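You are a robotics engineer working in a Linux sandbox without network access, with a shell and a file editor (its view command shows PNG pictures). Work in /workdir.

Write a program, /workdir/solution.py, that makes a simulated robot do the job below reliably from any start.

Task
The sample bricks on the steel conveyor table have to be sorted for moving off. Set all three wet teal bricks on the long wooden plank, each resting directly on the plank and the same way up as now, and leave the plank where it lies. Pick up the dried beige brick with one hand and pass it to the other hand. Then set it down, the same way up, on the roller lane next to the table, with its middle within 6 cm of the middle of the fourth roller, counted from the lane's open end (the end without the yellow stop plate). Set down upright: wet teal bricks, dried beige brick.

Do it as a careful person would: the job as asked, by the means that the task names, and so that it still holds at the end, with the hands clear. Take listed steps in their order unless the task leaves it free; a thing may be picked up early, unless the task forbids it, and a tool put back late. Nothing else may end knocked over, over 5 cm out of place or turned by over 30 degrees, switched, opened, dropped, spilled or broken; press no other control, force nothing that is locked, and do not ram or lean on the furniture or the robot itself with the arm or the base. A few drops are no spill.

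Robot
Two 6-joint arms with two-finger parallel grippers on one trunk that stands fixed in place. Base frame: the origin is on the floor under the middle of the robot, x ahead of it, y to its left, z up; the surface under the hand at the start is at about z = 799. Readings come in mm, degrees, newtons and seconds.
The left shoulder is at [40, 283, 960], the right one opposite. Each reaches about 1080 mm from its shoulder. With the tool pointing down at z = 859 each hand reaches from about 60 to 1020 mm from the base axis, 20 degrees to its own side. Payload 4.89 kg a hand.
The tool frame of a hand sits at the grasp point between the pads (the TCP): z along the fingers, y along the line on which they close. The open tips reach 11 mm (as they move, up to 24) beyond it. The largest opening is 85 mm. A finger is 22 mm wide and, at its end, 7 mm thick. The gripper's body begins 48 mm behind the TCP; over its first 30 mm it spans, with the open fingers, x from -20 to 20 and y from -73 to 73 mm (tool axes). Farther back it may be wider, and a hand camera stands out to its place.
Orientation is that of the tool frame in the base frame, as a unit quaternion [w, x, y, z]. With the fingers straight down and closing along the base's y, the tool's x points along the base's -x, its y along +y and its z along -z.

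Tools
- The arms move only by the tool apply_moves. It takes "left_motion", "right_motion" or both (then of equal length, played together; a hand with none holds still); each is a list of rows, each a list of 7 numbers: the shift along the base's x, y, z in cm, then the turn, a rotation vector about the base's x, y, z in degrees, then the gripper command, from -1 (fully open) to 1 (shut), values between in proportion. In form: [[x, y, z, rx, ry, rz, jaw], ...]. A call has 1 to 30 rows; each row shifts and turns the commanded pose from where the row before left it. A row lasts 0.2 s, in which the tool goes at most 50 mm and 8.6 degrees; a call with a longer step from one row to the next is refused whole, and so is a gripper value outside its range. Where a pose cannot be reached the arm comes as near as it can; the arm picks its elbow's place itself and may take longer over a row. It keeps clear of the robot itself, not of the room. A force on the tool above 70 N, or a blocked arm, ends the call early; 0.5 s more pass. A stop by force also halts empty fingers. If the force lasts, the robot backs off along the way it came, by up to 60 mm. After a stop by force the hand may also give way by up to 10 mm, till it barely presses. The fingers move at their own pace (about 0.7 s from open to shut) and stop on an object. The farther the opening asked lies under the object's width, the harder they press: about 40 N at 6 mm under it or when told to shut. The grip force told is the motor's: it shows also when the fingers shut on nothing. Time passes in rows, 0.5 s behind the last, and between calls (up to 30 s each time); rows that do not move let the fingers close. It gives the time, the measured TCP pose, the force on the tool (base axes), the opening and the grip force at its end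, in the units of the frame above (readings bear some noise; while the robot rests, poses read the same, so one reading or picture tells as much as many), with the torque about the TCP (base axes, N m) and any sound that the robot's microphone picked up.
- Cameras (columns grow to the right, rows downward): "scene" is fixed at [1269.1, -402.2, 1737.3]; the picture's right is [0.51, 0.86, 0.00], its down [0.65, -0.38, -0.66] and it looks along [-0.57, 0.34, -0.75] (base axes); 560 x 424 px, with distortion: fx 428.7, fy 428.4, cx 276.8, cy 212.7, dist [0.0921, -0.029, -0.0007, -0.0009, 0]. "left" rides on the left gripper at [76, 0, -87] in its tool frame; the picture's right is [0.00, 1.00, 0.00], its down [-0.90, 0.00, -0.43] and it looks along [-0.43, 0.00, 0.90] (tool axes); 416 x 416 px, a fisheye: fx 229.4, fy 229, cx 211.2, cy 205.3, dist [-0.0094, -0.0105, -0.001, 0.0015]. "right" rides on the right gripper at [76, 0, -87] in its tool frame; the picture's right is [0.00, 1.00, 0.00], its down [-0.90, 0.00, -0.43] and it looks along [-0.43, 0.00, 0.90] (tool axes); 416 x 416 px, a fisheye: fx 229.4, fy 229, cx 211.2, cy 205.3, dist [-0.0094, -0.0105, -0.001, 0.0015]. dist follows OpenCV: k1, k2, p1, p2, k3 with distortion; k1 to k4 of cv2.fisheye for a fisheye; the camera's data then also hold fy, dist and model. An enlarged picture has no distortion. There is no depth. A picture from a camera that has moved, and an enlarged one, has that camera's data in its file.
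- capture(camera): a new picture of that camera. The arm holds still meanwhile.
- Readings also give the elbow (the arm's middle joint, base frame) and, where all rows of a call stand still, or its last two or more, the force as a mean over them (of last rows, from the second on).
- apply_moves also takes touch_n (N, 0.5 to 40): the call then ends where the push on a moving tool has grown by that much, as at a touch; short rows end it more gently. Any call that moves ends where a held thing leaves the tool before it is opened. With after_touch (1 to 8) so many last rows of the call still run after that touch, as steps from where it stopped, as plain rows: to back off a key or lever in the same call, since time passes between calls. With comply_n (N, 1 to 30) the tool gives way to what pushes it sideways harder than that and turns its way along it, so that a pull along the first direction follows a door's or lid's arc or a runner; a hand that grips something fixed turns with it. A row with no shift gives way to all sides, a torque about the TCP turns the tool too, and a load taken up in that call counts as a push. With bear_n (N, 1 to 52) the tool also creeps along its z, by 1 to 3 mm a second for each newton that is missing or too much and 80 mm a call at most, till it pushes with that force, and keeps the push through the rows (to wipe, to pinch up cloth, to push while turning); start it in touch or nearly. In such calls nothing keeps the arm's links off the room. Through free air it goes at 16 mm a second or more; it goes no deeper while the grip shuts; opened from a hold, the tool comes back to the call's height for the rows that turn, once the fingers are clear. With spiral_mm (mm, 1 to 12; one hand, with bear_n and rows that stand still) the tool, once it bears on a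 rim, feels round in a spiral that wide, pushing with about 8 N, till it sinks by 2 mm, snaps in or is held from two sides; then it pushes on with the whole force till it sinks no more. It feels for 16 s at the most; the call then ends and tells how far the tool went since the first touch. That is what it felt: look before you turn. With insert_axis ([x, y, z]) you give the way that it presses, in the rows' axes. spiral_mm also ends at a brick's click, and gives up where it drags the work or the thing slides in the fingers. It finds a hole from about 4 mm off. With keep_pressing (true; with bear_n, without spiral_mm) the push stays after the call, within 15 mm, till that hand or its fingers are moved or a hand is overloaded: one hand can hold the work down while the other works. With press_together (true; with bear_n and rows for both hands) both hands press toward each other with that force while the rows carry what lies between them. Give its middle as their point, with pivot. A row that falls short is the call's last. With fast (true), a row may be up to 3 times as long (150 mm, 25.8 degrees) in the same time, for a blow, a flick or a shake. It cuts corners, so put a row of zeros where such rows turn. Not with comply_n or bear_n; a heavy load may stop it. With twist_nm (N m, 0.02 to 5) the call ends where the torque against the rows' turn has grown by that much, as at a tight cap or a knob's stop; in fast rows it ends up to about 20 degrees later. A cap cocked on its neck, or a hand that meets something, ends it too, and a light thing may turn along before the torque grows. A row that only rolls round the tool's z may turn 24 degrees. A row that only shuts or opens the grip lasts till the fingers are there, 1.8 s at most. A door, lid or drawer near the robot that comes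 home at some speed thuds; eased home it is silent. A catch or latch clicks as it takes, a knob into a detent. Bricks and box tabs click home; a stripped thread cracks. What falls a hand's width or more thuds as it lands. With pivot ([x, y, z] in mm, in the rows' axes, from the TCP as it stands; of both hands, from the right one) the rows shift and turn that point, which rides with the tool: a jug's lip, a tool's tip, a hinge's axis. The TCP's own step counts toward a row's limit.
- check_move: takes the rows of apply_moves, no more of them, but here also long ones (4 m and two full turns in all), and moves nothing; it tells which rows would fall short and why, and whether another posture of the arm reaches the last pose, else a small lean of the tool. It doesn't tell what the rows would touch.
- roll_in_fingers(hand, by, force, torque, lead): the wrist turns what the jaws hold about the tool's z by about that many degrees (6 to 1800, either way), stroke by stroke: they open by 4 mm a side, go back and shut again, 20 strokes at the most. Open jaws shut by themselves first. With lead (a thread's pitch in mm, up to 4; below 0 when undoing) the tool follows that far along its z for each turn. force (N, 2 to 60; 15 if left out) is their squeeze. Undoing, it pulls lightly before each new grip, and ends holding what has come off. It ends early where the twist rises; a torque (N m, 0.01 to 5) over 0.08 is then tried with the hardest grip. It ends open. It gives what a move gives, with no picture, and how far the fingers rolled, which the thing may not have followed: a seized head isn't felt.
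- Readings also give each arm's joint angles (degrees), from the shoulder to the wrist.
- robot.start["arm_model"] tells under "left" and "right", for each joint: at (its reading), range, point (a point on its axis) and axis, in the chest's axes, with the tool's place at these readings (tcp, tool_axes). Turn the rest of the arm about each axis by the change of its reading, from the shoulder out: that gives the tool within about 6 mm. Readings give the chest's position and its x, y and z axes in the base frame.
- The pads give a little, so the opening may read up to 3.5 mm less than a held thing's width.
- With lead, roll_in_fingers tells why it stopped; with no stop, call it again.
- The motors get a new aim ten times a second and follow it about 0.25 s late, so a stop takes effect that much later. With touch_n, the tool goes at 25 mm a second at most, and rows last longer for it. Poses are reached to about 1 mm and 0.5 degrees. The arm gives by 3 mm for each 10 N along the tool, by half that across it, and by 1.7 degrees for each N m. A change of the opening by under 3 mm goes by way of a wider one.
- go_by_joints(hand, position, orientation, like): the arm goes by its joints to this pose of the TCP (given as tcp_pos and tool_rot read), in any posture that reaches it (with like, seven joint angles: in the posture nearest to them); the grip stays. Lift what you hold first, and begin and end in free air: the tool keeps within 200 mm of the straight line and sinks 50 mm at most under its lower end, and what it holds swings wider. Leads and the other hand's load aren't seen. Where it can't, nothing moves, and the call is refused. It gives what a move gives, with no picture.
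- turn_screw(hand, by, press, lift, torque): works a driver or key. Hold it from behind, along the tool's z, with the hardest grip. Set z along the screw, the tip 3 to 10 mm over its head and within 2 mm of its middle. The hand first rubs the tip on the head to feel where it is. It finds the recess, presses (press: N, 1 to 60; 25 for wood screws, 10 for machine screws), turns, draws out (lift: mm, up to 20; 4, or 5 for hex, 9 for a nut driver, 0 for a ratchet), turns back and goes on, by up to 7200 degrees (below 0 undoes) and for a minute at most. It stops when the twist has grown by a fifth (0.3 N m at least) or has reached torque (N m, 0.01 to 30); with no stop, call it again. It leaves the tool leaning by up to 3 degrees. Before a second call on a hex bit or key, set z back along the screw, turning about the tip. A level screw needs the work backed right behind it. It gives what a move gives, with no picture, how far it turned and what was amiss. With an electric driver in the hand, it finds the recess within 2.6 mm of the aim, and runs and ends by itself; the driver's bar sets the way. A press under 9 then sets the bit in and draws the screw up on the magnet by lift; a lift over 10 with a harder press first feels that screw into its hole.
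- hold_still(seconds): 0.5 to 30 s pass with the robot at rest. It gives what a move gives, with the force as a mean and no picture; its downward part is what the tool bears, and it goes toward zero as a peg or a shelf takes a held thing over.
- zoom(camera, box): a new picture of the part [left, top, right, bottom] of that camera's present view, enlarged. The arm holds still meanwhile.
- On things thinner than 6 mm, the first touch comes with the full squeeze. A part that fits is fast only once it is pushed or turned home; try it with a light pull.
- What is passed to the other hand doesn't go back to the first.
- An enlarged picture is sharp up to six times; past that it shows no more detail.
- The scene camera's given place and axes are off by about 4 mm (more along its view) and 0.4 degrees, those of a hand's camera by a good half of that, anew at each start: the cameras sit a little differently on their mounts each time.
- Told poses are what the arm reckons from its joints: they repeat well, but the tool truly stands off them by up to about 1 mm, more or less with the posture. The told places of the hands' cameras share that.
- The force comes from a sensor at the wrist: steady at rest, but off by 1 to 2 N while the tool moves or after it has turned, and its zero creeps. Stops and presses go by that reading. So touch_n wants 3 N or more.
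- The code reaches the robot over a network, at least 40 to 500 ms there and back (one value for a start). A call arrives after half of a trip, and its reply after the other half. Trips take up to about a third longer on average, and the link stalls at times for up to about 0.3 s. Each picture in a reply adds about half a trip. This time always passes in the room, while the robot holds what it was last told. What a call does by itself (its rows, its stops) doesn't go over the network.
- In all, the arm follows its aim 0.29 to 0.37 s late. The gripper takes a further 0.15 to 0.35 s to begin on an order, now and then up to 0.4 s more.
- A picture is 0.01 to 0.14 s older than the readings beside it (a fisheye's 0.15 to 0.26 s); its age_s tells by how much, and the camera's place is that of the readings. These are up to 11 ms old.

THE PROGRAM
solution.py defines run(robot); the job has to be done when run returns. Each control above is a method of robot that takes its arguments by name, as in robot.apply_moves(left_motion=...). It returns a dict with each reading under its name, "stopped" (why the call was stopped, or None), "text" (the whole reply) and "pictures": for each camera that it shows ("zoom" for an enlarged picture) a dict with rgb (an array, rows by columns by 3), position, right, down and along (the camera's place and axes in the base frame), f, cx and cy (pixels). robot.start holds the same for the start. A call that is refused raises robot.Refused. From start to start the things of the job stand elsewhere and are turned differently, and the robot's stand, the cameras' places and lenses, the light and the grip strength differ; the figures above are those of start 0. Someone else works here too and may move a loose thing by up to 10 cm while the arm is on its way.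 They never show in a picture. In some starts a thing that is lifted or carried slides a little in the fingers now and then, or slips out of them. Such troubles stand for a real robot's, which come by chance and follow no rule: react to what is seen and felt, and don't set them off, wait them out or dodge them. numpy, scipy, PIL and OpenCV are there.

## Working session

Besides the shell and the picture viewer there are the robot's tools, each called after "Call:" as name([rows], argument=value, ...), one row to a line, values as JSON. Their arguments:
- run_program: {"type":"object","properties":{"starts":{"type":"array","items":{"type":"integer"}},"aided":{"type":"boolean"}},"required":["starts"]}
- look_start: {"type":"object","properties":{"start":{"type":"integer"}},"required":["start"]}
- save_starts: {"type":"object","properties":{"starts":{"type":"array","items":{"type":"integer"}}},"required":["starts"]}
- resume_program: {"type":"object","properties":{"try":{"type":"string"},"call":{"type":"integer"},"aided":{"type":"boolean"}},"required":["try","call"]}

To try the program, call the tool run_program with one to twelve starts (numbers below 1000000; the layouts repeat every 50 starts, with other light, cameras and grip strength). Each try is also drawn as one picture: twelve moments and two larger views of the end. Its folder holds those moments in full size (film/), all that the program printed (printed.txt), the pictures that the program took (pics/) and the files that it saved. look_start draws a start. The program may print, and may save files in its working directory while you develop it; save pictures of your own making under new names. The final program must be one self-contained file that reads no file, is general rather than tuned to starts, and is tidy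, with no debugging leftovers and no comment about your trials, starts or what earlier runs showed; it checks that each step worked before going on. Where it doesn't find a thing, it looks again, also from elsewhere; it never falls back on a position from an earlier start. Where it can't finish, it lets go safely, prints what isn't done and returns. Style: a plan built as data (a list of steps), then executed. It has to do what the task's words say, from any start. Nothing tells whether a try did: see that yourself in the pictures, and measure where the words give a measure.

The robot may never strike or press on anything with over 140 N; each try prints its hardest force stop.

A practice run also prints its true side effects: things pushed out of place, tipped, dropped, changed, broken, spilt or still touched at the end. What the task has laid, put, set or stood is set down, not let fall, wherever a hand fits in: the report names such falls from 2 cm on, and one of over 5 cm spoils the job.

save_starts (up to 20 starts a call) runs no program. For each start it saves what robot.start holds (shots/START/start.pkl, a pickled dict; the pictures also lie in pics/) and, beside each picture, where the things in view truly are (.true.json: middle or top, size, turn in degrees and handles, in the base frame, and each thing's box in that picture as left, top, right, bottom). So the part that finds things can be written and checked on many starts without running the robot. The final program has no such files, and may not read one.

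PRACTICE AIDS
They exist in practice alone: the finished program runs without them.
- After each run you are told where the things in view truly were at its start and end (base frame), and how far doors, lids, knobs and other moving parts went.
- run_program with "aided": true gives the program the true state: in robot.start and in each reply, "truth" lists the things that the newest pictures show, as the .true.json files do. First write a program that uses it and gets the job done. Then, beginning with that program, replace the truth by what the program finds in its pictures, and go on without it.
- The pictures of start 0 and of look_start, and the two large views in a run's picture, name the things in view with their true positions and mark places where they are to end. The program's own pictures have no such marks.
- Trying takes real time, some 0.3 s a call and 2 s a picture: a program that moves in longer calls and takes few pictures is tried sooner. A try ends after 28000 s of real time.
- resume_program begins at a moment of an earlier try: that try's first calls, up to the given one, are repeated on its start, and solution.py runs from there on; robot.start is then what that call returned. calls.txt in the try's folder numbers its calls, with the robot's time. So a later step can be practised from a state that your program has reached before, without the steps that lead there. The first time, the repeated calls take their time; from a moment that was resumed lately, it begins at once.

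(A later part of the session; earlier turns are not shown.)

Call:
run_program(starts=[100,159,152,103,122,125,114,157], aided=true)

```text
start 100: the program ran to its end; ended at 443 s after 271 calls; force stops 0; side effects: none; picture: runs/033_start100/film.png
truly, at the start (base frame, mm): wet brick middle [581.0, 338.0, 860.0], turned -167.0 degrees; wooden plank middle [889.0, 250.0, 811.0], turned 0.0 degrees; wet brick middle [630.0, -90.0, 860.0], turned -177.0 degrees; wet brick middle [537.0, 87.0, 860.0], turned -27.0 degrees; dried brick middle [528.0, 605.0, 856.0], turned 77.0 degrees; roller lane top [520.0, -380.0, 800.0], turned -90.0 degrees; third lane roller middle [513.0, -380.0, 780.0], turned to 0.0 degrees (shut 0.0, open 360.0); fourth lane roller middle [557.0, -380.0, 780.0], turned to 0.0 degrees (shut 0.0, open 360.0); second lane roller middle [469.0, -380.0, 780.0], turned to 0.0 degrees (shut 0.0, open 360.0); fifth lane roller middle [601.0, -380.0, 780.0], turned to 0.0 degrees (shut 0.0, open 360.0); first lane roller middle [425.0, -380.0, 780.0], turned to 0.0 degrees (shut 0.0, open 360.0); sixth lane roller middle [645.0, -380.0, 780.0], turned to 0.0 degrees (shut 0.0, open 360.0); seventh lane roller middle [689.0, -380.0, 780.0], turned to 0.0 degrees (shut 0.0, open 360.0); eighth lane roller middle [733.0, -380.0, 780.0], turned to 0.0 degrees (shut 0.0, open 360.0)
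truly, at the end (base frame, mm): wet brick middle [868.0, 310.0, 882.0], turned 180.0 degrees; wooden plank middle [890.0, 250.0, 811.0], turned 0.0 degrees; wet brick middle [867.0, -51.0, 882.0], turned 180.0 degrees; wet brick middle [871.0, 140.0, 882.0], turned -1.0 degrees; dried brick middle [562.0, -384.0, 856.0], turned 0.0 degrees; first lane roller middle [425.0, -380.0, 780.0], turned to 0.0 degrees (shut 0.0, open 360.0); second lane roller middle [469.0, -380.0, 780.0], turned to 0.0 degrees (shut 0.0, open 360.0); third lane roller middle [513.0, -380.0, 780.0], turned to 0.0 degrees (shut 0.0, open 360.0)
truly, parts that move: third lane roller turns from 0 (shut) to 360 (open) degrees: 0 at the start, 0 to 0 on the way, 0 at the end; fourth lane roller turns from 0 (shut) to 360 (open) degrees: 0 at the start, 0 to 0 on the way, 0 at the end; second lane roller turns from 0 (shut) to 360 (open) degrees: 0 at the start, 0 to 0 on the way, 0 at the end; fifth lane roller turns from 0 (shut) to 360 (open) degrees: 0 at the start, 0 to 0 on the way, 0 at the end; first lane roller turns from 0 (shut) to 360 (open) degrees: 0 at the start, 0 to 0 on the way, 0 at the end; sixth lane roller turns from 0 (shut) to 360 (open) degrees: 0 at the start, 0 to 0 on the way, 0 at the end; seventh lane roller turns from 0 (shut) to 360 (open) degrees: 0 at the start, 0 to 0 on the way, 0 at the end; eighth lane roller turns from 0 (shut) to 360 (open) degrees: 0 at the start, 0 to 0 on the way, 0 at the end

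start 159: the program ran to its end; ended at 512 s after 283 calls; force stops 0; side effects: none; picture: runs/033_start159/film.png
truly, at the start (base frame, mm): wet brick middle [721.0, 218.0, 860.0], turned -178.0 degrees; wooden plank middle [988.0, 300.0, 811.0], turned 0.0 degrees; wet brick middle [728.0, -10.0, 860.0], turned 0.0 degrees; wet brick middle [693.0, 92.0, 860.0], turned 177.0 degrees; dried brick middle [763.0, 596.0, 856.0], turned 159.0 degrees; roller lane top [620.0, -330.0, 800.0], turned -90.0 degrees; third lane roller middle [613.0, -330.0, 780.0], turned to 0.0 degrees (shut 0.0, open 360.0); second lane roller middle [569.0, -330.0, 780.0], turned to 0.0 degrees (shut 0.0, open 360.0); fourth lane roller middle [657.0, -330.0, 780.0], turned to 0.0 degrees (shut 0.0, open 360.0); first lane roller middle [525.0, -330.0, 780.0], turned to 0.0 degrees (shut 0.0, open 360.0); fifth lane roller middle [701.0, -330.0, 780.0], turned to 0.0 degrees (shut 0.0, open 360.0); sixth lane roller middle [745.0, -330.0, 780.0], turned to 0.0 degrees (shut 0.0, open 360.0); seventh lane roller middle [789.0, -330.0, 780.0], turned to 0.0 degrees (shut 0.0, open 360.0); eighth lane roller middle [833.0, -330.0, 780.0], turned to 0.0 degrees (shut 0.0, open 360.0); ninth lane roller middle [877.0, -330.0, 780.0], turned to 0.0 degrees (shut 0.0, open 360.0); tenth lane roller middle [921.0, -330.0, 780.0], turned to 0.0 degrees (shut 0.0, open 360.0)
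truly, at the end (base frame, mm): wet brick middle [971.0, 307.0, 882.0], turned 179.0 degrees; wooden plank middle [989.0, 300.0, 811.0], turned 0.0 degrees; wet brick middle [968.0, 13.0, 882.0], turned 0.0 degrees; wet brick middle [971.0, 140.0, 882.0], turned 180.0 degrees; dried brick middle [654.0, -333.0, 856.0], turned 0.0 degrees
truly, parts that move: third lane roller turns from 0 (shut) to 360 (open) degrees: 0 at the start, 0 to 0 on the way, 0 at the end; second lane roller turns from 0 (shut) to 360 (open) degrees: 0 at the start, 0 to 0 on the way, 0 at the end; fourth lane roller turns from 0 (shut) to 360 (open) degrees: 0 at the start, 0 to 0 on the way, 0 at the end; first lane roller turns from 0 (shut) to 360 (open) degrees: 0 at the start, 0 to 0 on the way, 0 at the end; fifth lane roller turns from 0 (shut) to 360 (open) degrees: 0 at the start, 0 to 0 on the way, 0 at the end; sixth lane roller turns from 0 (shut) to 360 (open) degrees: 0 at the start, 0 to 0 on the way, 0 at the end; seventh lane roller turns from 0 (shut) to 360 (open) degrees: 0 at the start, 0 to 0 on the way, 0 at the end; eighth lane roller turns from 0 (shut) to 360 (open) degrees: 0 at the start, 0 to 0 on the way, 0 at the end

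start 152: the program ran to its end; ended at 621 s after 409 calls; force stops 1, the hardest at 70 N; side effects: sample brick tipped; picture: runs/033_start152/film.png
truly, at the start (base frame, mm): wet brick middle [587.0, 424.0, 860.0], turned 0.0 degrees; wooden plank middle [830.0, 425.0, 811.0], turned 0.0 degrees; wet brick middle [672.0, -43.0, 860.0], turned 19.0 degrees; wet brick middle [589.0, 255.0, 860.0], turned -16.0 degrees; dried brick middle [624.0, 696.0, 856.0], turned -104.0 degrees; roller lane top [570.0, -330.0, 800.0], turned -90.0 degrees; third lane roller middle [563.0, -330.0, 780.0], turned to 0.0 degrees (shut 0.0, open 360.0); second lane roller middle [519.0, -330.0, 780.0], turned to 0.0 degrees (shut 0.0, open 360.0); fourth lane roller middle [607.0, -330.0, 780.0], turned to 0.0 degrees (shut 0.0, open 360.0); first lane roller middle [475.0, -330.0, 780.0], turned to 0.0 degrees (shut 0.0, open 360.0); fifth lane roller middle [651.0, -330.0, 780.0], turned to 0.0 degrees (shut 0.0, open 360.0); sixth lane roller middle [695.0, -330.0, 780.0], turned to 0.0 degrees (shut 0.0, open 360.0); seventh lane roller middle [739.0, -330.0, 780.0], turned to 0.0 degrees (shut 0.0, open 360.0)
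truly, at the end (base frame, mm): wet brick middle [811.0, 422.0, 882.0], turned -1.0 degrees; wooden plank middle [830.0, 425.0, 811.0], turned 0.0 degrees; wet brick middle [594.0, -94.0, 854.0], turned -24.0 degrees; wet brick middle [810.0, 288.0, 882.0], turned -1.0 degrees; dried brick middle [624.0, 696.0, 856.0], turned -104.0 degrees; roller lane top [570.0, -330.0, 800.0], turned -90.0 degrees
truly, parts that move: third lane roller turns from 0 (shut) to 360 (open) degrees: 0 at the start, 0 to 0 on the way, 0 at the end; second lane roller turns from 0 (shut) to 360 (open) degrees: 0 at the start, 0 to 0 on the way, 0 at the end; fourth lane roller turns from 0 (shut) to 360 (open) degrees: 0 at the start, 0 to 0 on the way, 0 at the end; first lane roller turns from 0 (shut) to 360 (open) degrees: 0 at the start, 0 to 0 on the way, 0 at the end; fifth lane roller turns from 0 (shut) to 360 (open) degrees: 0 at the start, 0 to 0 on the way, 0 at the end; sixth lane roller turns from 0 (shut) to 360 (open) degrees: 0 at the start, 0 to 0 on the way, 0 at the end; seventh lane roller turns from 0 (shut) to 360 (open) degrees: 0 at the start, 0 to 0 on the way, 0 at the end; eighth lane roller turns from 0 (shut) to 360 (open) degrees: 0 at the start, 0 to 0 on the way, 0 at the end
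While trying to prop the second wet brick on the plank: stopped in row 21 (left hand): the held thing left the tool; the commanded
While trying to prop the third wet brick on the plank: stopped in row 7 (left hand): the held thing left the tool; the commanded p
While trying to prop the third wet brick on the plank: stopped in row 7 (left hand): the held thing left the tool; the commanded p
While trying to prop the third wet brick on the plank: stopped in row 9 (left hand): the force on the tool passed its limit at 70 
While trying to prop the third wet brick on the plank: stopped in row 7 (left hand): the held thing left the tool; the commanded p
While trying to prop the third wet brick on the plank: stopped in row 6 (left hand): the held thing left the tool; the commanded p
While trying to prop the third wet brick on the plank: stopped in row 6 (left hand): the held thing left the tool; the commanded p
While trying to prop the third wet brick on the plank: stopped in row 5 (left hand): the held thing left the tool; the commanded p
While trying to prop the third wet brick on the plank: stopped in row 11 (left hand): the held thing left the tool; the commanded 
While trying to prop the third wet brick on the plank: cannot find three wet bricks standing upright
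Not done: prop the third wet brick on the plank; push the third wet brick onto the plank; pick up the dried brick; pass the dried brick to t

start 103: the program ran to its end; ended at 640 s after 376 calls; force stops 0; side effects: none; picture: runs/033_start103/film.png
truly, at the start (base frame, mm): wet brick middle [631.0, 475.0, 860.0], turned 29.0 degrees; wooden plank middle [903.0, 379.0, 811.0], turned 180.0 degrees; wet brick middle [696.0, -64.0, 860.0], turned -10.0 degrees; wet brick middle [683.0, 216.0, 860.0], turned 79.0 degrees; dried brick middle [648.0, 738.0, 856.0], turned 113.0 degrees; roller lane top [620.0, -330.0, 800.0], turned -90.0 degrees; second lane roller middle [569.0, -330.0, 780.0], turned to 0.0 degrees (shut 0.0, open 360.0); third lane roller middle [613.0, -330.0, 780.0], turned to 0.0 degrees (shut 0.0, open 360.0); first lane roller middle [525.0, -330.0, 780.0], turned to 0.0 degrees (shut 0.0, open 360.0); fourth lane roller middle [657.0, -330.0, 780.0], turned to 0.0 degrees (shut 0.0, open 360.0); fifth lane roller middle [701.0, -330.0, 780.0], turned to 0.0 degrees (shut 0.0, open 360.0); sixth lane roller middle [745.0, -330.0, 780.0], turned to 0.0 degrees (shut 0.0, open 360.0); seventh lane roller middle [789.0, -330.0, 780.0], turned to 0.0 degrees (shut 0.0, open 360.0)
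truly, at the end (base frame, mm): wet brick middle [883.0, 425.0, 882.0], turned -1.0 degrees; wooden plank middle [904.0, 379.0, 811.0], turned 180.0 degrees; wet brick middle [877.0, 78.0, 882.0], turned -1.0 degrees; wet brick middle [881.0, 280.0, 882.0], turned 179.0 degrees; dried brick middle [665.0, -320.0, 856.0], turned 179.0 degrees
truly, parts that move: second lane roller turns from 0 (shut) to 360 (open) degrees: 0 at the start, 0 to 0 on the way, -0 at the end; third lane roller turns from 0 (shut) to 360 (open) degrees: 0 at the start, 0 to 0 on the way, -0 at the end; first lane roller turns from 0 (shut) to 360 (open) degrees: 0 at the start, 0 to 0 on the way, -0 at the end; fourth lane roller turns from 0 (shut) to 360 (open) degrees: 0 at the start, 0 to 0 on the way, -0 at the end; fifth lane roller turns from 0 (shut) to 360 (open) degrees: 0 at the start, 0 to 0 on the way, -0 at the end; sixth lane roller turns from 0 (shut) to 360 (open) degrees: 0 at the start, 0 to 0 on the way, -0 at the end; seventh lane roller turns from 0 (shut) to 360 (open) degrees: 0 at the start, 0 to 0 on the way, -0 at the end; eighth lane roller turns from 0 (shut) to 360 (open) degrees: 0 at the start, 0 to 0 on the way, -0 at the end
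While trying to prop the second wet brick on the plank: the brick has slid to the finger tips and needs a new grip
While trying to prop the third wet brick on the plank: stopped in row 7 (left hand): the held thing left the tool; the commanded p
While trying to pick up the dried brick: stopped in row 21 (left hand): the held thing left the tool; the commanded pose is now th
While trying to pick up the dried brick: stopped in row 22 (left hand): the held thing left the tool; the commanded pose is now th

start 122: the program ran to its end; ended at 535 s after 294 calls; force stops 0; side effects: none; picture: runs/033_start122/film.png
truly, at the start (base frame, mm): wet brick middle [611.0, 516.0, 860.0], turned 92.0 degrees; wooden plank middle [800.0, 387.0, 811.0], turned 178.0 degrees; wet brick middle [580.0, 8.0, 860.0], turned -130.0 degrees; wet brick middle [570.0, 295.0, 860.0], turned 0.0 degrees; dried brick middle [601.0, 823.0, 856.0], turned -57.0 degrees; roller lane top [570.0, -330.0, 800.0], turned -90.0 degrees; second lane roller middle [519.0, -330.0, 780.0], turned to 0.0 degrees (shut 0.0, open 360.0); third lane roller middle [563.0, -330.0, 780.0], turned to 0.0 degrees (shut 0.0, open 360.0); first lane roller middle [475.0, -330.0, 780.0], turned to 0.0 degrees (shut 0.0, open 360.0); fourth lane roller middle [607.0, -330.0, 780.0], turned to 0.0 degrees (shut 0.0, open 360.0); fifth lane roller middle [651.0, -330.0, 780.0], turned to 0.0 degrees (shut 0.0, open 360.0); sixth lane roller middle [695.0, -330.0, 780.0], turned to 0.0 degrees (shut 0.0, open 360.0); seventh lane roller middle [739.0, -330.0, 780.0], turned to 0.0 degrees (shut 0.0, open 360.0); eighth lane roller middle [783.0, -330.0, 780.0], turned to 0.0 degrees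 (shut 0.0, open 360.0)
truly, at the end (base frame, mm): wet brick middle [786.0, 551.0, 882.0], turned 178.0 degrees; wooden plank middle [801.0, 387.0, 811.0], turned 179.0 degrees; wet brick middle [770.0, 142.0, 882.0], turned -3.0 degrees; wet brick middle [776.0, 282.0, 882.0], turned -2.0 degrees; dried brick middle [606.0, -329.0, 856.0], turned 180.0 degrees; first lane roller middle [475.0, -330.0, 780.0], turned to 0.0 degrees (shut 0.0, open 360.0)
truly, parts that move: second lane roller turns from 0 (shut) to 360 (open) degrees: 0 at the start, 0 to 0 on the way, 0 at the end; third lane roller turns from 0 (shut) to 360 (open) degrees: 0 at the start, 0 to 0 on the way, 0 at the end; first lane roller turns from 0 (shut) to 360 (open) degrees: 0 at the start, 0 to 0 on the way, 0 at the end; fourth lane roller turns from 0 (shut) to 360 (open) degrees: 0 at the start, 0 to 0 on the way, 0 at the end; fifth lane roller turns from 0 (shut) to 360 (open) degrees: 0 at the start, 0 to 0 on the way, 0 at the end; sixth lane roller turns from 0 (shut) to 360 (open) degrees: 0 at the start, 0 to 0 on the way, 0 at the end; seventh lane roller turns from 0 (shut) to 360 (open) degrees: 0 at the start, 0 to 0 on the way, 0 at the end; eighth lane roller turns from 0 (shut) to 360 (open) degrees: 0 at the start, 0 to 0 on the way, 0 at the end

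start 125: the program ran to its end; ended at 550 s after 281 calls; force stops 0; side effects: none; picture: runs/033_start125/film.png
truly, at the start (base frame, mm): wet brick middle [642.0, 369.0, 860.0], turned -87.0 degrees; wooden plank middle [780.0, 181.0, 811.0], turned 0.0 degrees; wet brick middle [509.0, -72.0, 860.0], turned -3.0 degrees; wet brick middle [498.0, 69.0, 860.0], turned 22.0 degrees; dried brick middle [491.0, 494.0, 856.0], turned -119.0 degrees; roller lane top [520.0, -380.0, 800.0], turned -90.0 degrees; fourth lane roller middle [557.0, -380.0, 780.0], turned to 0.0 degrees (shut 0.0, open 360.0); fifth lane roller middle [601.0, -380.0, 780.0], turned to 0.0 degrees (shut 0.0, open 360.0); third lane roller middle [513.0, -380.0, 780.0], turned to 0.0 degrees (shut 0.0, open 360.0); sixth lane roller middle [645.0, -380.0, 780.0], turned to 0.0 degrees (shut 0.0, open 360.0); second lane roller middle [469.0, -380.0, 780.0], turned to 0.0 degrees (shut 0.0, open 360.0); seventh lane roller middle [689.0, -380.0, 780.0], turned to 0.0 degrees (shut 0.0, open 360.0); first lane roller middle [425.0, -380.0, 780.0], turned to 0.0 degrees (shut 0.0, open 360.0); eighth lane roller middle [733.0, -380.0, 780.0], turned to 0.0 degrees (shut 0.0, open 360.0); ninth lane roller middle [777.0, -380.0, 780.0], turned to 0.0 degrees (shut 0.0, open 360.0); tenth lane roller middle [821.0, -380.0, 780.0], turned to 0.0 degrees (shut 0.0, open 360.0)
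truly, at the end (base frame, mm): wet brick middle [760.0, 282.0, 882.0], turned 0.0 degrees; wooden plank middle [781.0, 181.0, 811.0], turned 0.0 degrees; wet brick middle [758.0, -68.0, 882.0], turned 0.0 degrees; wet brick middle [760.0, 65.0, 882.0], turned 1.0 degrees; dried brick middle [562.0, -383.0, 856.0], turned -180.0 degrees; first lane roller middle [425.0, -380.0, 780.0], turned to 0.1 degrees (shut 0.0, open 360.0); second lane roller middle [469.0, -380.0, 780.0], turned to 0.1 degrees (shut 0.0, open 360.0); third lane roller middle [513.0, -380.0, 780.0], turned to 0.1 degrees (shut 0.0, open 360.0)
truly, parts that move: fourth lane roller turns from 0 (shut) to 360 (open) degrees: 0 at the start, 0 to 0.1 on the way, 0.1 at the end; fifth lane roller turns from 0 (shut) to 360 (open) degrees: 0 at the start, 0 to 0.1 on the way, 0.1 at the end; third lane roller turns from 0 (shut) to 360 (open) degrees: 0 at the start, 0 to 0.1 on the way, 0.1 at the end; sixth lane roller turns from 0 (shut) to 360 (open) degrees: 0 at the start, 0 to 0.1 on the way, 0.1 at the end; second lane roller turns from 0 (shut) to 360 (open) degrees: 0 at the start, 0 to 0.1 on the way, 0.1 at the end; seventh lane roller turns from 0 (shut) to 360 (open) degrees: 0 at the start, 0 to 0.1 on the way, 0.1 at the end; first lane roller turns from 0 (shut) to 360 (open) degrees: 0 at the start, 0 to 0.1 on the way, 0.1 at the end; eighth lane roller turns from 0 (shut) to 360 (open) degrees: 0 at the start, 0 to 0.1 on the way, 0.1 at the end

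start 114: the program ran to its end; ended at 475 s after 282 calls; force stops 0; side effects: none; picture: runs/033_start114/film.png
truly, at the start (base frame, mm): wet brick middle [551.0, 561.0, 860.0], turned -142.0 degrees; wooden plank middle [795.0, 380.0, 811.0], turned -178.0 degrees; wet brick middle [578.0, 143.0, 860.0], turned 91.0 degrees; wet brick middle [559.0, 364.0, 860.0], turned 177.0 degrees; dried brick middle [525.0, 835.0, 856.0], turned 162.0 degrees; roller lane top [520.0, -330.0, 800.0], turned -90.0 degrees; third lane roller middle [513.0, -330.0, 780.0], turned to 0.0 degrees (shut 0.0, open 360.0); second lane roller middle [469.0, -330.0, 780.0], turned to 0.0 degrees (shut 0.0, open 360.0); fourth lane roller middle [557.0, -330.0, 780.0], turned to 0.0 degrees (shut 0.0, open 360.0); first lane roller middle [425.0, -330.0, 780.0], turned to 0.0 degrees (shut 0.0, open 360.0); fifth lane roller middle [601.0, -330.0, 780.0], turned to 0.0 degrees (shut 0.0, open 360.0); sixth lane roller middle [645.0, -330.0, 780.0], turned to 0.0 degrees (shut 0.0, open 360.0); seventh lane roller middle [689.0, -330.0, 780.0], turned to 0.0 degrees (shut 0.0, open 360.0); eighth lane roller middle [733.0, -330.0, 780.0], turned to 0.0 degrees (shut 0.0, open 360.0)
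truly, at the end (base frame, mm): wet brick middle [771.0, 507.0, 882.0], turned -178.0 degrees; wooden plank middle [796.0, 380.0, 811.0], turned -178.0 degrees; wet brick middle [778.0, 226.0, 882.0], turned -179.0 degrees; wet brick middle [774.0, 379.0, 882.0], turned -178.0 degrees; dried brick middle [564.0, -328.0, 856.0], turned 0.0 degrees; first lane roller middle [425.0, -330.0, 780.0], turned to 0.0 degrees (shut 0.0, open 360.0); second lane roller middle [469.0, -330.0, 780.0], turned to 0.0 degrees (shut 0.0, open 360.0)
truly, parts that move: third lane roller turns from 0 (shut) to 360 (open) degrees: 0 at the start, 0 to 0 on the way, 0 at the end; second lane roller turns from 0 (shut) to 360 (open) degrees: 0 at the start, 0 to 0 on the way, 0 at the end; fourth lane roller turns from 0 (shut) to 360 (open) degrees: 0 at the start, 0 to 0 on the way, 0 at the end; first lane roller turns from 0 (shut) to 360 (open) degrees: 0 at the start, 0 to 0 on the way, 0 at the end; fifth lane roller turns from 0 (shut) to 360 (open) degrees: 0 at the start, 0 to 0 on the way, 0 at the end; sixth lane roller turns from 0 (shut) to 360 (open) degrees: 0 at the start, 0 to 0 on the way, 0 at the end; seventh lane roller turns from 0 (shut) to 360 (open) degrees: 0 at the start, 0 to 0 on the way, 0 at the end; eighth lane roller turns from 0 (shut) to 360 (open) degrees: 0 at the start, 0 to 0 on the way, 0 at the end

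start 157: the program ran to its end; ended at 734 s after 359 calls; force stops 0; side effects: none; picture: runs/033_start157/film.png
truly, at the start (base frame, mm): wet brick middle [614.0, 381.0, 860.0], turned -146.0 degrees; wooden plank middle [880.0, 353.0, 811.0], turned 0.0 degrees; wet brick middle [621.0, -67.0, 860.0], turned 14.0 degrees; wet brick middle [655.0, 131.0, 860.0], turned 160.0 degrees; dried brick middle [658.0, 643.0, 856.0], turned 155.0 degrees; roller lane top [620.0, -380.0, 800.0], turned -90.0 degrees; first lane roller middle [525.0, -380.0, 780.0], turned to 0.0 degrees (shut 0.0, open 360.0); second lane roller middle [569.0, -380.0, 780.0], turned to 0.0 degrees (shut 0.0, open 360.0); third lane roller middle [613.0, -380.0, 780.0], turned to 0.0 degrees (shut 0.0, open 360.0); fourth lane roller middle [657.0, -380.0, 780.0], turned to 0.0 degrees (shut 0.0, open 360.0); fifth lane roller middle [701.0, -380.0, 780.0], turned to 0.0 degrees (shut 0.0, open 360.0); sixth lane roller middle [745.0, -380.0, 780.0], turned to 0.0 degrees (shut 0.0, open 360.0)
truly, at the end (base frame, mm): wet brick middle [862.0, 315.0, 882.0], turned 179.0 degrees; wooden plank middle [881.0, 353.0, 811.0], turned 0.0 degrees; wet brick middle [861.0, 54.0, 882.0], turned -1.0 degrees; wet brick middle [862.0, 176.0, 882.0], turned 179.0 degrees; dried brick middle [656.0, -373.0, 856.0], turned -179.0 degrees; first lane roller middle [525.0, -380.0, 780.0], turned to -0.0 degrees (shut 0.0, open 360.0)
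truly, parts that move: first lane roller turns from 0 (shut) to 360 (open) degrees: 0 at the start, 0 to 0 on the way, -0 at the end; second lane roller turns from 0 (shut) to 360 (open) degrees: 0 at the start, 0 to 0 on the way, -0 at the end; third lane roller turns from 0 (shut) to 360 (open) degrees: 0 at the start, 0 to 0 on the way, -0 at the end; fourth lane roller turns from 0 (shut) to 360 (open) degrees: 0 at the start, 0 to 0 on the way, -0 at the end; fifth lane roller turns from 0 (shut) to 360 (open) degrees: 0 at the start, 0 to 0 on the way, -0 at the end; sixth lane roller turns from 0 (shut) to 360 (open) degrees: 0 at the start, 0 to 0 on the way, -0 at the end; seventh lane roller turns from 0 (shut) to 360 (open) degrees: 0 at the start, 0 to 0 on the way, -0 at the end; eighth lane roller turns from 0 (shut) to 360 (open) degrees: 0 at the start, 0 to 0 on the way, -0 at the end
While trying to pick up the dried brick: the brick has slid to the finger tips and needs a new grip
While trying to pick up the dried brick: the brick has slid to the finger tips and needs a new grip
```

```bash
cd /workdir; grep -v relax runs/033_start152/trace.txt | cut -c1-230 | head -150
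```

```text
11 survey [589.  255.2 860. ] y-17 e0 | [671.1 -44.7 860. ] y19 e2 | [587.5 424.7 860. ] y0 e1 | [625.3 697.6 856.5] y76 e2 | [832.5 424.4 811. ] y-1 e3 r4 [ 892. -332.] F0 [ 0 -2  4] [0 0 0]
   plan ['c348 y255 -17>-137 n5 up10 s0', 'c301 y425 0>-3 n5 up10 s0', 'c1421 y-45 19>-278 n5 up10 s0']
29 close_on l [694 224 896 -16   0   0] F [-1 -4  1] w 76.0 g 19 | [589 255 860] y-16 t0 in [-110    0  -36] 
30 prop_wet l [694 224 896 -16   0   0] F [  3  -4 -11] w 76.0 g 20 | [589 255 860] y-16 t0 in [-110    0  -36] 
33 prop_wet l [713 291 896   0   1   0] F [-9 -2 -6] w 76.0 g 20 | [603 292 860] y0 t0 in [-109    0  -37] 
37 prop_wet l [688 290 949  -1 -14   0] F [ -4   1 -22] w 76.0 g 20 | [588 291 887] y-1 t13 in [-112    0  -36] 
   grip left [237.7  95.3   0.1]  true [238.4  97.8   0.8]
39 prop_wet l [747 289 950  -1 -14   0] F [ -6   1 -22] w 76.0 g 20 | [648 290 887] y-1 t13 in [-112    0  -37] 
   grip left [237.5  96.4   0.4]  true [238.   98.9   0.9]
42 prop_wet l [766 289 922   0  -7   0] F [ -6   0 -19] w 76.0 g 20 | [660 290 873] y-1 t6 in [-111    0  -37] 
62 survey [672.  -44.6 860. ] y19 e2 | [660.4 290.1 872.9] y-1 t6 e0 | [587.5 425.1 860. ] y0 e1 | [625.4 698.6 856.5] y76 e3 | [832.5 424.7 811. ] y-1 e2 r4 [ 892. -332.] F0 [ 0 -2  5] [0 0 0]
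79 close_on l [554 291 899  -1 -18   0] F [ 0 -4  0] w 76.0 g 20 | [660 290 873] y-1 t6 in [ 93   0 -57] 
81 push_wet l [563 294 921  -1 -12   0] F [  1  -2 -23] w 76.0 g 20 | [666 291 883] y-1 t0 in [ 93   0 -59] 
   grip left [22.2 96.4 12.4]  true [ 24.6 100.1  10.9]
84 push_wet l [635 291 921  -1 -12   0] F [ -7  -1 -19] w 76.0 g 19 | [738 290 882] y-1 t0 in [ 92   0 -60] 
   grip left [21.3 97.2 13. ]  true [23.9 98.6 12.4]
88 push_wet l [706 290 920  -1 -13   0] F [ -8  -1 -16] w 76.0 g 20 | [809 288 882] y-1 t0 in [ 92  -1 -60] 
108 survey [671.6 -44.8 860. ] y19 e2 | [810.4 287.7 882. ] y-1 e1 | [587.7 424.3 860. ] y0 e1 | [626.  697.7 856.5] y76 e3 | [833.8 424.3 811. ] y-1 e4 r4 [ 892. -332.] F0 [ 0 -3  3] [0 0 0]
   plan ['c1423 y-45 19>-279 n5 up10 s0', 'c306 y424 0>-4 n5 up10 s0']
127 close_on l [777  -7 896  19   0   0] F [ 2 -2  4] w 76.0 g 20 | [672 -43 860] y19 t0 in [-111    0  -36] 
128 prop_wet l [777  -6 896  19   0   0] F [ 4  1 -9] w 76.0 g 20 | [672 -43 860] y19 t0 in [-111    0  -36] 
133 prop_wet l [ 709 -117  900  -10    0    3] F [ 2 15 -2] w 77.2 g 20 | [ 602 -101  862] y-8 t3 in [-108   -5  -39] STOP stopped in row 21 (left hand): the held thing left the tool; the commanded pose is now the measured one
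!! While trying to prop the second wet brick on the plank: stopped in row 21 (left hand): the held thing left the tool; the commanded pose is now the measured one
155 survey [809.8 288.2 882. ] y-1 e1 | [587.4 424.9 860. ] y0 e1 | [ 601.2 -100.3  860. ] y-8 e2 | [625.2 698.  856.5] y77 e2 | [832.8 425.3 811. ] y-1 e3 r4 [ 892. -332.] F0 [ 0 -1  3] [0 0 0]
   plan ['c302 y425 0>-4 n5 up10 s0', 'c1256 y-100 -8>-295 n5 up10 s0']
173 close_on l [699 425 895   0   0   0] F [ 0 -4  2] w 76.0 g 20 | [587 424 860] y0 t0 in [-112    0  -35] 
174 prop_wet l [698 426 895   0   0   0] F [  6  -3 -12] w 76.0 g 20 | [587 424 860] y1 t0 in [-111   -1  -35] 
176 prop_wet l [718 425 896   0   1   0] F [-8  3 -8] w 76.0 g 19 | [606 425 860] y0 t0 in [-112   -1  -37] 
180 prop_wet l [692 422 951  -1 -14   0] F [ -5   2 -23] w 76.0 g 19 | [592 424 888] y-1 t14 in [-113    0  -37] 
   grip left [238.2  94.4  -0.8]  true [239.7  96.6  -0.3]
183 prop_wet l [750 422 948   0 -13   0] F [ -6   1 -22] w 76.0 g 20 | [649 423 887] y0 t13 in [-113    0  -36] 
   grip left [237.8  95.2  -0.2]  true [239.7  96.9   0.3]
186 prop_wet l [770 422 922   0  -6   0] F [ -9   1 -18] w 76.0 g 20 | [662 423 873] y0 t6 in [-112    0  -38] 
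205 survey [810.1 287.6 882. ] y-1 e1 | [ 601.1 -101.   860. ] y-8 e3 | [662.6 423.5 872.9] y-1 t6 e1 | [626.1 698.6 856.5] y76 e3 | [833.1 424.4 811. ] y-1 e3 r4 [ 892. -332.] F0 [ 0 -2  5] [0 1 0]
221 close_on l [556 423 899   0 -18   0] F [ 1 -3  1] w 76.0 g 20 | [662 423 873] y0 t6 in [ 93   1 -58] 
223 push_wet l [564 424 917  -1 -11   0] F [ -3  -1 -17] w 76.0 g 20 | [666 423 881] y-1 t1 in [ 94   0 -55] 
   grip left [21.8 97.  10.7]  true [25.2 97.9 10.1]
226 push_wet l [635 424 920   0 -11   0] F [-11   0 -14] w 76.0 g 20 | [738 423 882] y-1 t0 in [ 94   0 -56] 
   grip left [21.8 97.2 11.1]  true [24.2 97.8 10.7]
230 push_wet l [708 423 920  -1 -11   0] F [-12   0 -11] w 76.0 g 19 | [811 422 882] y-1 t0 in [ 93   0 -57] 
248 survey [810.6 288.1 882. ] y-1 e1 | [ 601.5 -100.9  860. ] y-8 e2 | [812.6 421.6 882. ] y-1 e2 | [625.5 697.7 856.5] y76 e2 | [833.5 424.7 811. ] y-1 e75 r4 [ 892. -332.] F0 [ 0 -3  4] [ 0 -1  0]
   plan ['c1258 y-101 -8>-295 n5 up10 s0']
266 close_on l [ 713 -114  895   -7    0    0] F [ 0 -4  2] w 76.0 g 20 | [603 -99 860] y-8 t0 in [-111    1  -34] 
267 prop_wet l [ 713 -114  895   -7    0    0] F [  3   0 -12] w 76.0 g 19 | [603 -99 860] y-8 t0 in [-111    0  -35] 
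269 prop_wet l [ 698 -123  902  -11    0    4] F [ 0 15 -4] w 78.4 g 19 | [ 591 -104  864] y-7 t7 in [-109   -4  -38] STOP stopped in row 7 (left hand): the held thing left the tool; the commanded pose is now the measured one
!! While trying to prop the third wet brick on the plank: stopped in row 7 (left hand): the held thing left the tool; the commanded pose is now the measured one
295 survey [810.4 288.4 882. ] y-1 e1 | [812.2 422.  882. ] y-1 e1 | [ 591.7 -100.2  860. ] y-8 e3 | [625.6 698.4 856.5] y76 e3 | [833.4 425.4 811. ] y-1 e75 r4 [ 892. -332.] F0 [ 0 -2  4] [0 0 0]
   plan ['c1307 y-100 -8>-293 n5 up10 s0']
312 close_on l [ 703 -114  896   -7    0    0] F [ 0 -3  3] w 76.0 g 20 | [593 -98 860] y-8 t0 in [-111    1  -35] 
313 prop_wet l [ 703 -113  896   -8    0    0] F [ 2  3 -7] w 76.0 g 19 | [593 -98 860] y-8 t0 in [-111    1  -36] 
315 prop_wet l [ 687 -132  907  -14    0    3] F [-1  7  2] w 84.8 g 19 | [ 583 -109  868] y-7 t15 in [-107   -4  -38] STOP stopped in row 7 (left hand): the held thing left the tool; the commanded pose is now the measured one
!! While trying to prop the third wet brick on the plank: stopped in row 7 (left hand): the held thing left the tool; the commanded pose is now the measured one
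349 survey [585.1 -97.8 860. ] y-9 e1 | [810.7 289.1 882. ] y-1 e1 | [812.7 422.6 882. ] y-1 e2 | [625.3 698.4 856.5] y77 e3 | [833.7 425.8 811. ] y-1 e75 r4 [ 892. -332.] F0 [ 0 -2  5] [0 1 0]
   plan ['c1285 y-98 -9>-292 n5 up10 s0']
367 close_on l [ 696 -114  896   -9    0    0] F [-1 -3  3] w 76.0 g 20 | [586 -97 860] y-9 t0 in [-111    0  -36] 
368 prop_wet l [ 696 -114  896   -9    0    0] F [ 0  0 -9] w 76.0 g 20 | [586 -97 860] y-9 t0 in [-111    0  -37] 
370 prop_wet l [ 689 -150  912  -19   -2    7] F [-5  5 -2] w 85.6 g 20 | [ 588 -103  871] y-15 t28 in [-112    6  -39] STOP stopped in row 9 (left hand): the force on the tool passed its limit at 70 N (the readings are from after
!! While trying to prop the third wet brick on the plank: stopped in row 9 (left hand): the force on the tool passed its limit at 70 N (the readings are from after the stop); the commanded pose is now the measured one
387 survey [595.1 -72.  860. ] y-15 e1 | [810.7 288.8 882. ] y-1 e1 | [812.3 422.2 882. ] y-1 e1 | [625.4 698.3 856.5] y76 e3 | [833.6 425.4 811. ] y-1 e75 r4 [ 892. -332.] F0 [ 0 -1  5] [0 0 0]
   plan ['c1078 y-72 -15>-302 n5 up10 s0']
404 close_on l [703 -99 895 -15   0   0] F [ 0 -2  1] w 76.0 g 20 | [596 -71 860] y-15 t0 in [-111    0  -34] 
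406 prop_wet l [703 -99 895 -15   0   0] F [ -1   1 -12] w 76.0 g 19 | [596 -71 860] y-15 t0 in [-110    0  -36] 
408 prop_wet l [ 709 -118  902  -19    0    3] F [ 4 16 -4] w 77.2 g 19 | [604 -82 863] y-18 t4 in [-110   -2  -40] STOP stopped in row 7 (left hand): the held thing left the tool; the commanded pose is now the measured one
!! While trying to prop the third wet brick on the plank: stopped in row 7 (left hand): the held thing left the tool; the commanded pose is now the measured one
429 survey [810.5 288.5 882. ] y-1 e1 | [604.1 -79.2 860. ] y-18 e2 | [811.8 422.  882. ] y-1 e1 | [625.1 698.3 856.5] y76 e3 | [833.1 425.4 811. ] y-0 e74 r4 [ 892. -332.] F0 [ 0 -2  6] [0 0 0]
   plan ['c1054 y-79 -18>-294 n5 up10 s0']
447 close_on l [ 711 -113  896  -18    0    0] F [ 1 -5  1] w 76.0 g 19 | [605 -78 860] y-18 t0 in [-111    1  -36] 
448 prop_wet l [ 711 -113  896  -18    0    0] F [-2 -2 -8] w 76.0 g 20 | [605 -78 860] y-18 t0 in [-111    1  -36] 
450 prop_wet l [ 709 -117  901  -20    1    3] F [ 4 12 -2] w 76.8 g 20 | [604 -80 862] y-18 t3 in [-111   -4  -40] STOP stopped in row 6 (left hand): the held thing left the tool; the commanded pose is now the measured one
!! While trying to prop the third wet brick on the plank: stopped in row 6 (left hand): the held thing left the tool; the commanded pose is now the measured one
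472 survey [811.4 288.9 882. ] y-1 e2 | [604.8 -78.3 860. ] y-19 e0 | [812.2 422.5 882. ] y-1 e1 | [625.2 698.6 856.5] y77 e3 | [833.6 425.4 811. ] y-0 e75 r4 [ 892. -332.] F0 [ 0 -2  5] [0 0 0]
   plan ['c1055 y-78 -19>-291 n5 up10 s0']
490 close_on l [ 710 -112  897  -18    0    0] F [ 1 -4  1] w 76.0 g 19 | [605 -78 860] y-18 t0 in [-111    0  -36] 
491 prop_wet l [ 710 -112  897  -18    0    0] F [ 3 -2 -5] w 76.0 g 20 | [605 -78 860] y-18 t0 in [-111    0  -37] 
493 prop_wet l [ 701 -128  908  -23    0    4] F [0 8 5] w 82.8 g 20 | [602 -85 867] y-18 t13 in [-108   -1  -41] STOP stopped in row 6 (left hand): the held thing left the tool; the commanded pose is now the measured one
!! While trying to prop the third wet brick on the plank: stopped in row 6 (left hand): the held thing left the tool; the commanded pose is now the measured one
524 survey [810.5 288.8 882. ] y-1 e1 | [605.8 -75.7 860. ] y-20 e1 | [811.9 422.1 882. ] y-1 e1 | [625.  698.  856.5] y77 e2 | [833.2 425.5 811. ] y-0 e74 r4 [ 892. -332.] F0 [ 0 -2  6] [0 0 0]
   plan ['c1029 y-76 -20>-301 n5 up10 s0']
542 close_on l [ 710 -112  896  -19    0    0] F [-1 -3  1] w 76.0 g 19 | [606 -75 860] y-20 t0 in [-110    1  -36] 
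544 prop_wet l [ 710 -112  896  -20    0    0] F [-2 -2 -7] w 76.0 g 20 | [606 -75 860] y-20 t0 in [-110    0  -36] 
545 prop_wet l [ 709 -115  900  -22    0    2] F [ 6 10 -6] w 76.8 g 19 | [606 -75 861] y-20 t2 in [-110   -3  -40] STOP stopped in row 5 (left hand): the held thing left the tool; the commanded pose is now the measured one
!! While trying to prop the third wet brick on the plank: stopped in row 5 (left hand): the held thing left the tool; the commanded pose is now the measured one
566 survey [810.7 289.  882. ] y-1 e1 | [606.1 -74.7 860. ] y-21 e1 | [812.  422.3 882. ] y-1 e1 | [625.2 698.1 856.5] y76 e2 | [833.1 425.6 811. ] y-0 e74 r4 [ 892. -332.] F0 [ 0 -2  5] [0 0 0]
   plan ['c1029 y-75 -21>-298 n5 up10 s0']
584 close_on l [ 710 -113  895  -20    0    0] F [ 0 -4  2] w 76.0 g 20 | [606 -74 860] y-20 t0 in [-111    0  -35] 
585 prop_wet l [ 711 -113  895  -20    0    0] F [-2 -1 -8] w 76.0 g 20 | [606 -74 860] y-20 t0 in [-111    0  -36] 
588 prop_wet l [ 673 -177  922  -37   -2    5] F [-3 -2  6] w 45.2 g 14 | [591 -97 855] y-26 t82 in [-116    9  -64] STOP stopped in row 11 (left hand): the held thing left the tool; the commanded pose is now the measured one
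!! While trying to prop the third wet brick on the plank: stopped in row 11 (left hand): the held thing left the tool; the commanded pose is now the measured one
592 release l [ 672 -182  931  -36   -3    5] F [-1  1 -1] w 45.6 g 0 | [594 -94 854] y-24 t82 in [-119   19  -72] 
594 release l [ 670 -177  960  -37   -2    5] F [ 0  1 -1] w 45.6 g 0 | [594 -94 854] y-24 t82 in [-113   12 -105] 
595 release l [ 667 -184 1004  -36   -3    5] F [ 0  1 -1] w 45.6 g 0 | [594 -94 854] y-24 t82 in [-120   19 -145] 
606 survey MISSING three wet bricks standing upright F0 [ 0 -2  6] [0 0 0]
621 survey MISSING three wet bricks standing upright F0 [0 1 0] [0 1 0]
!! While trying to prop the third wet brick on the plank: cannot find three wet bricks standing upright
!! Not done: prop the third wet brick on the plank; push the third wet brick onto the plank; pick up the dried brick; pass the dried brick to the other hand; set the dried brick on the fourth roller
```

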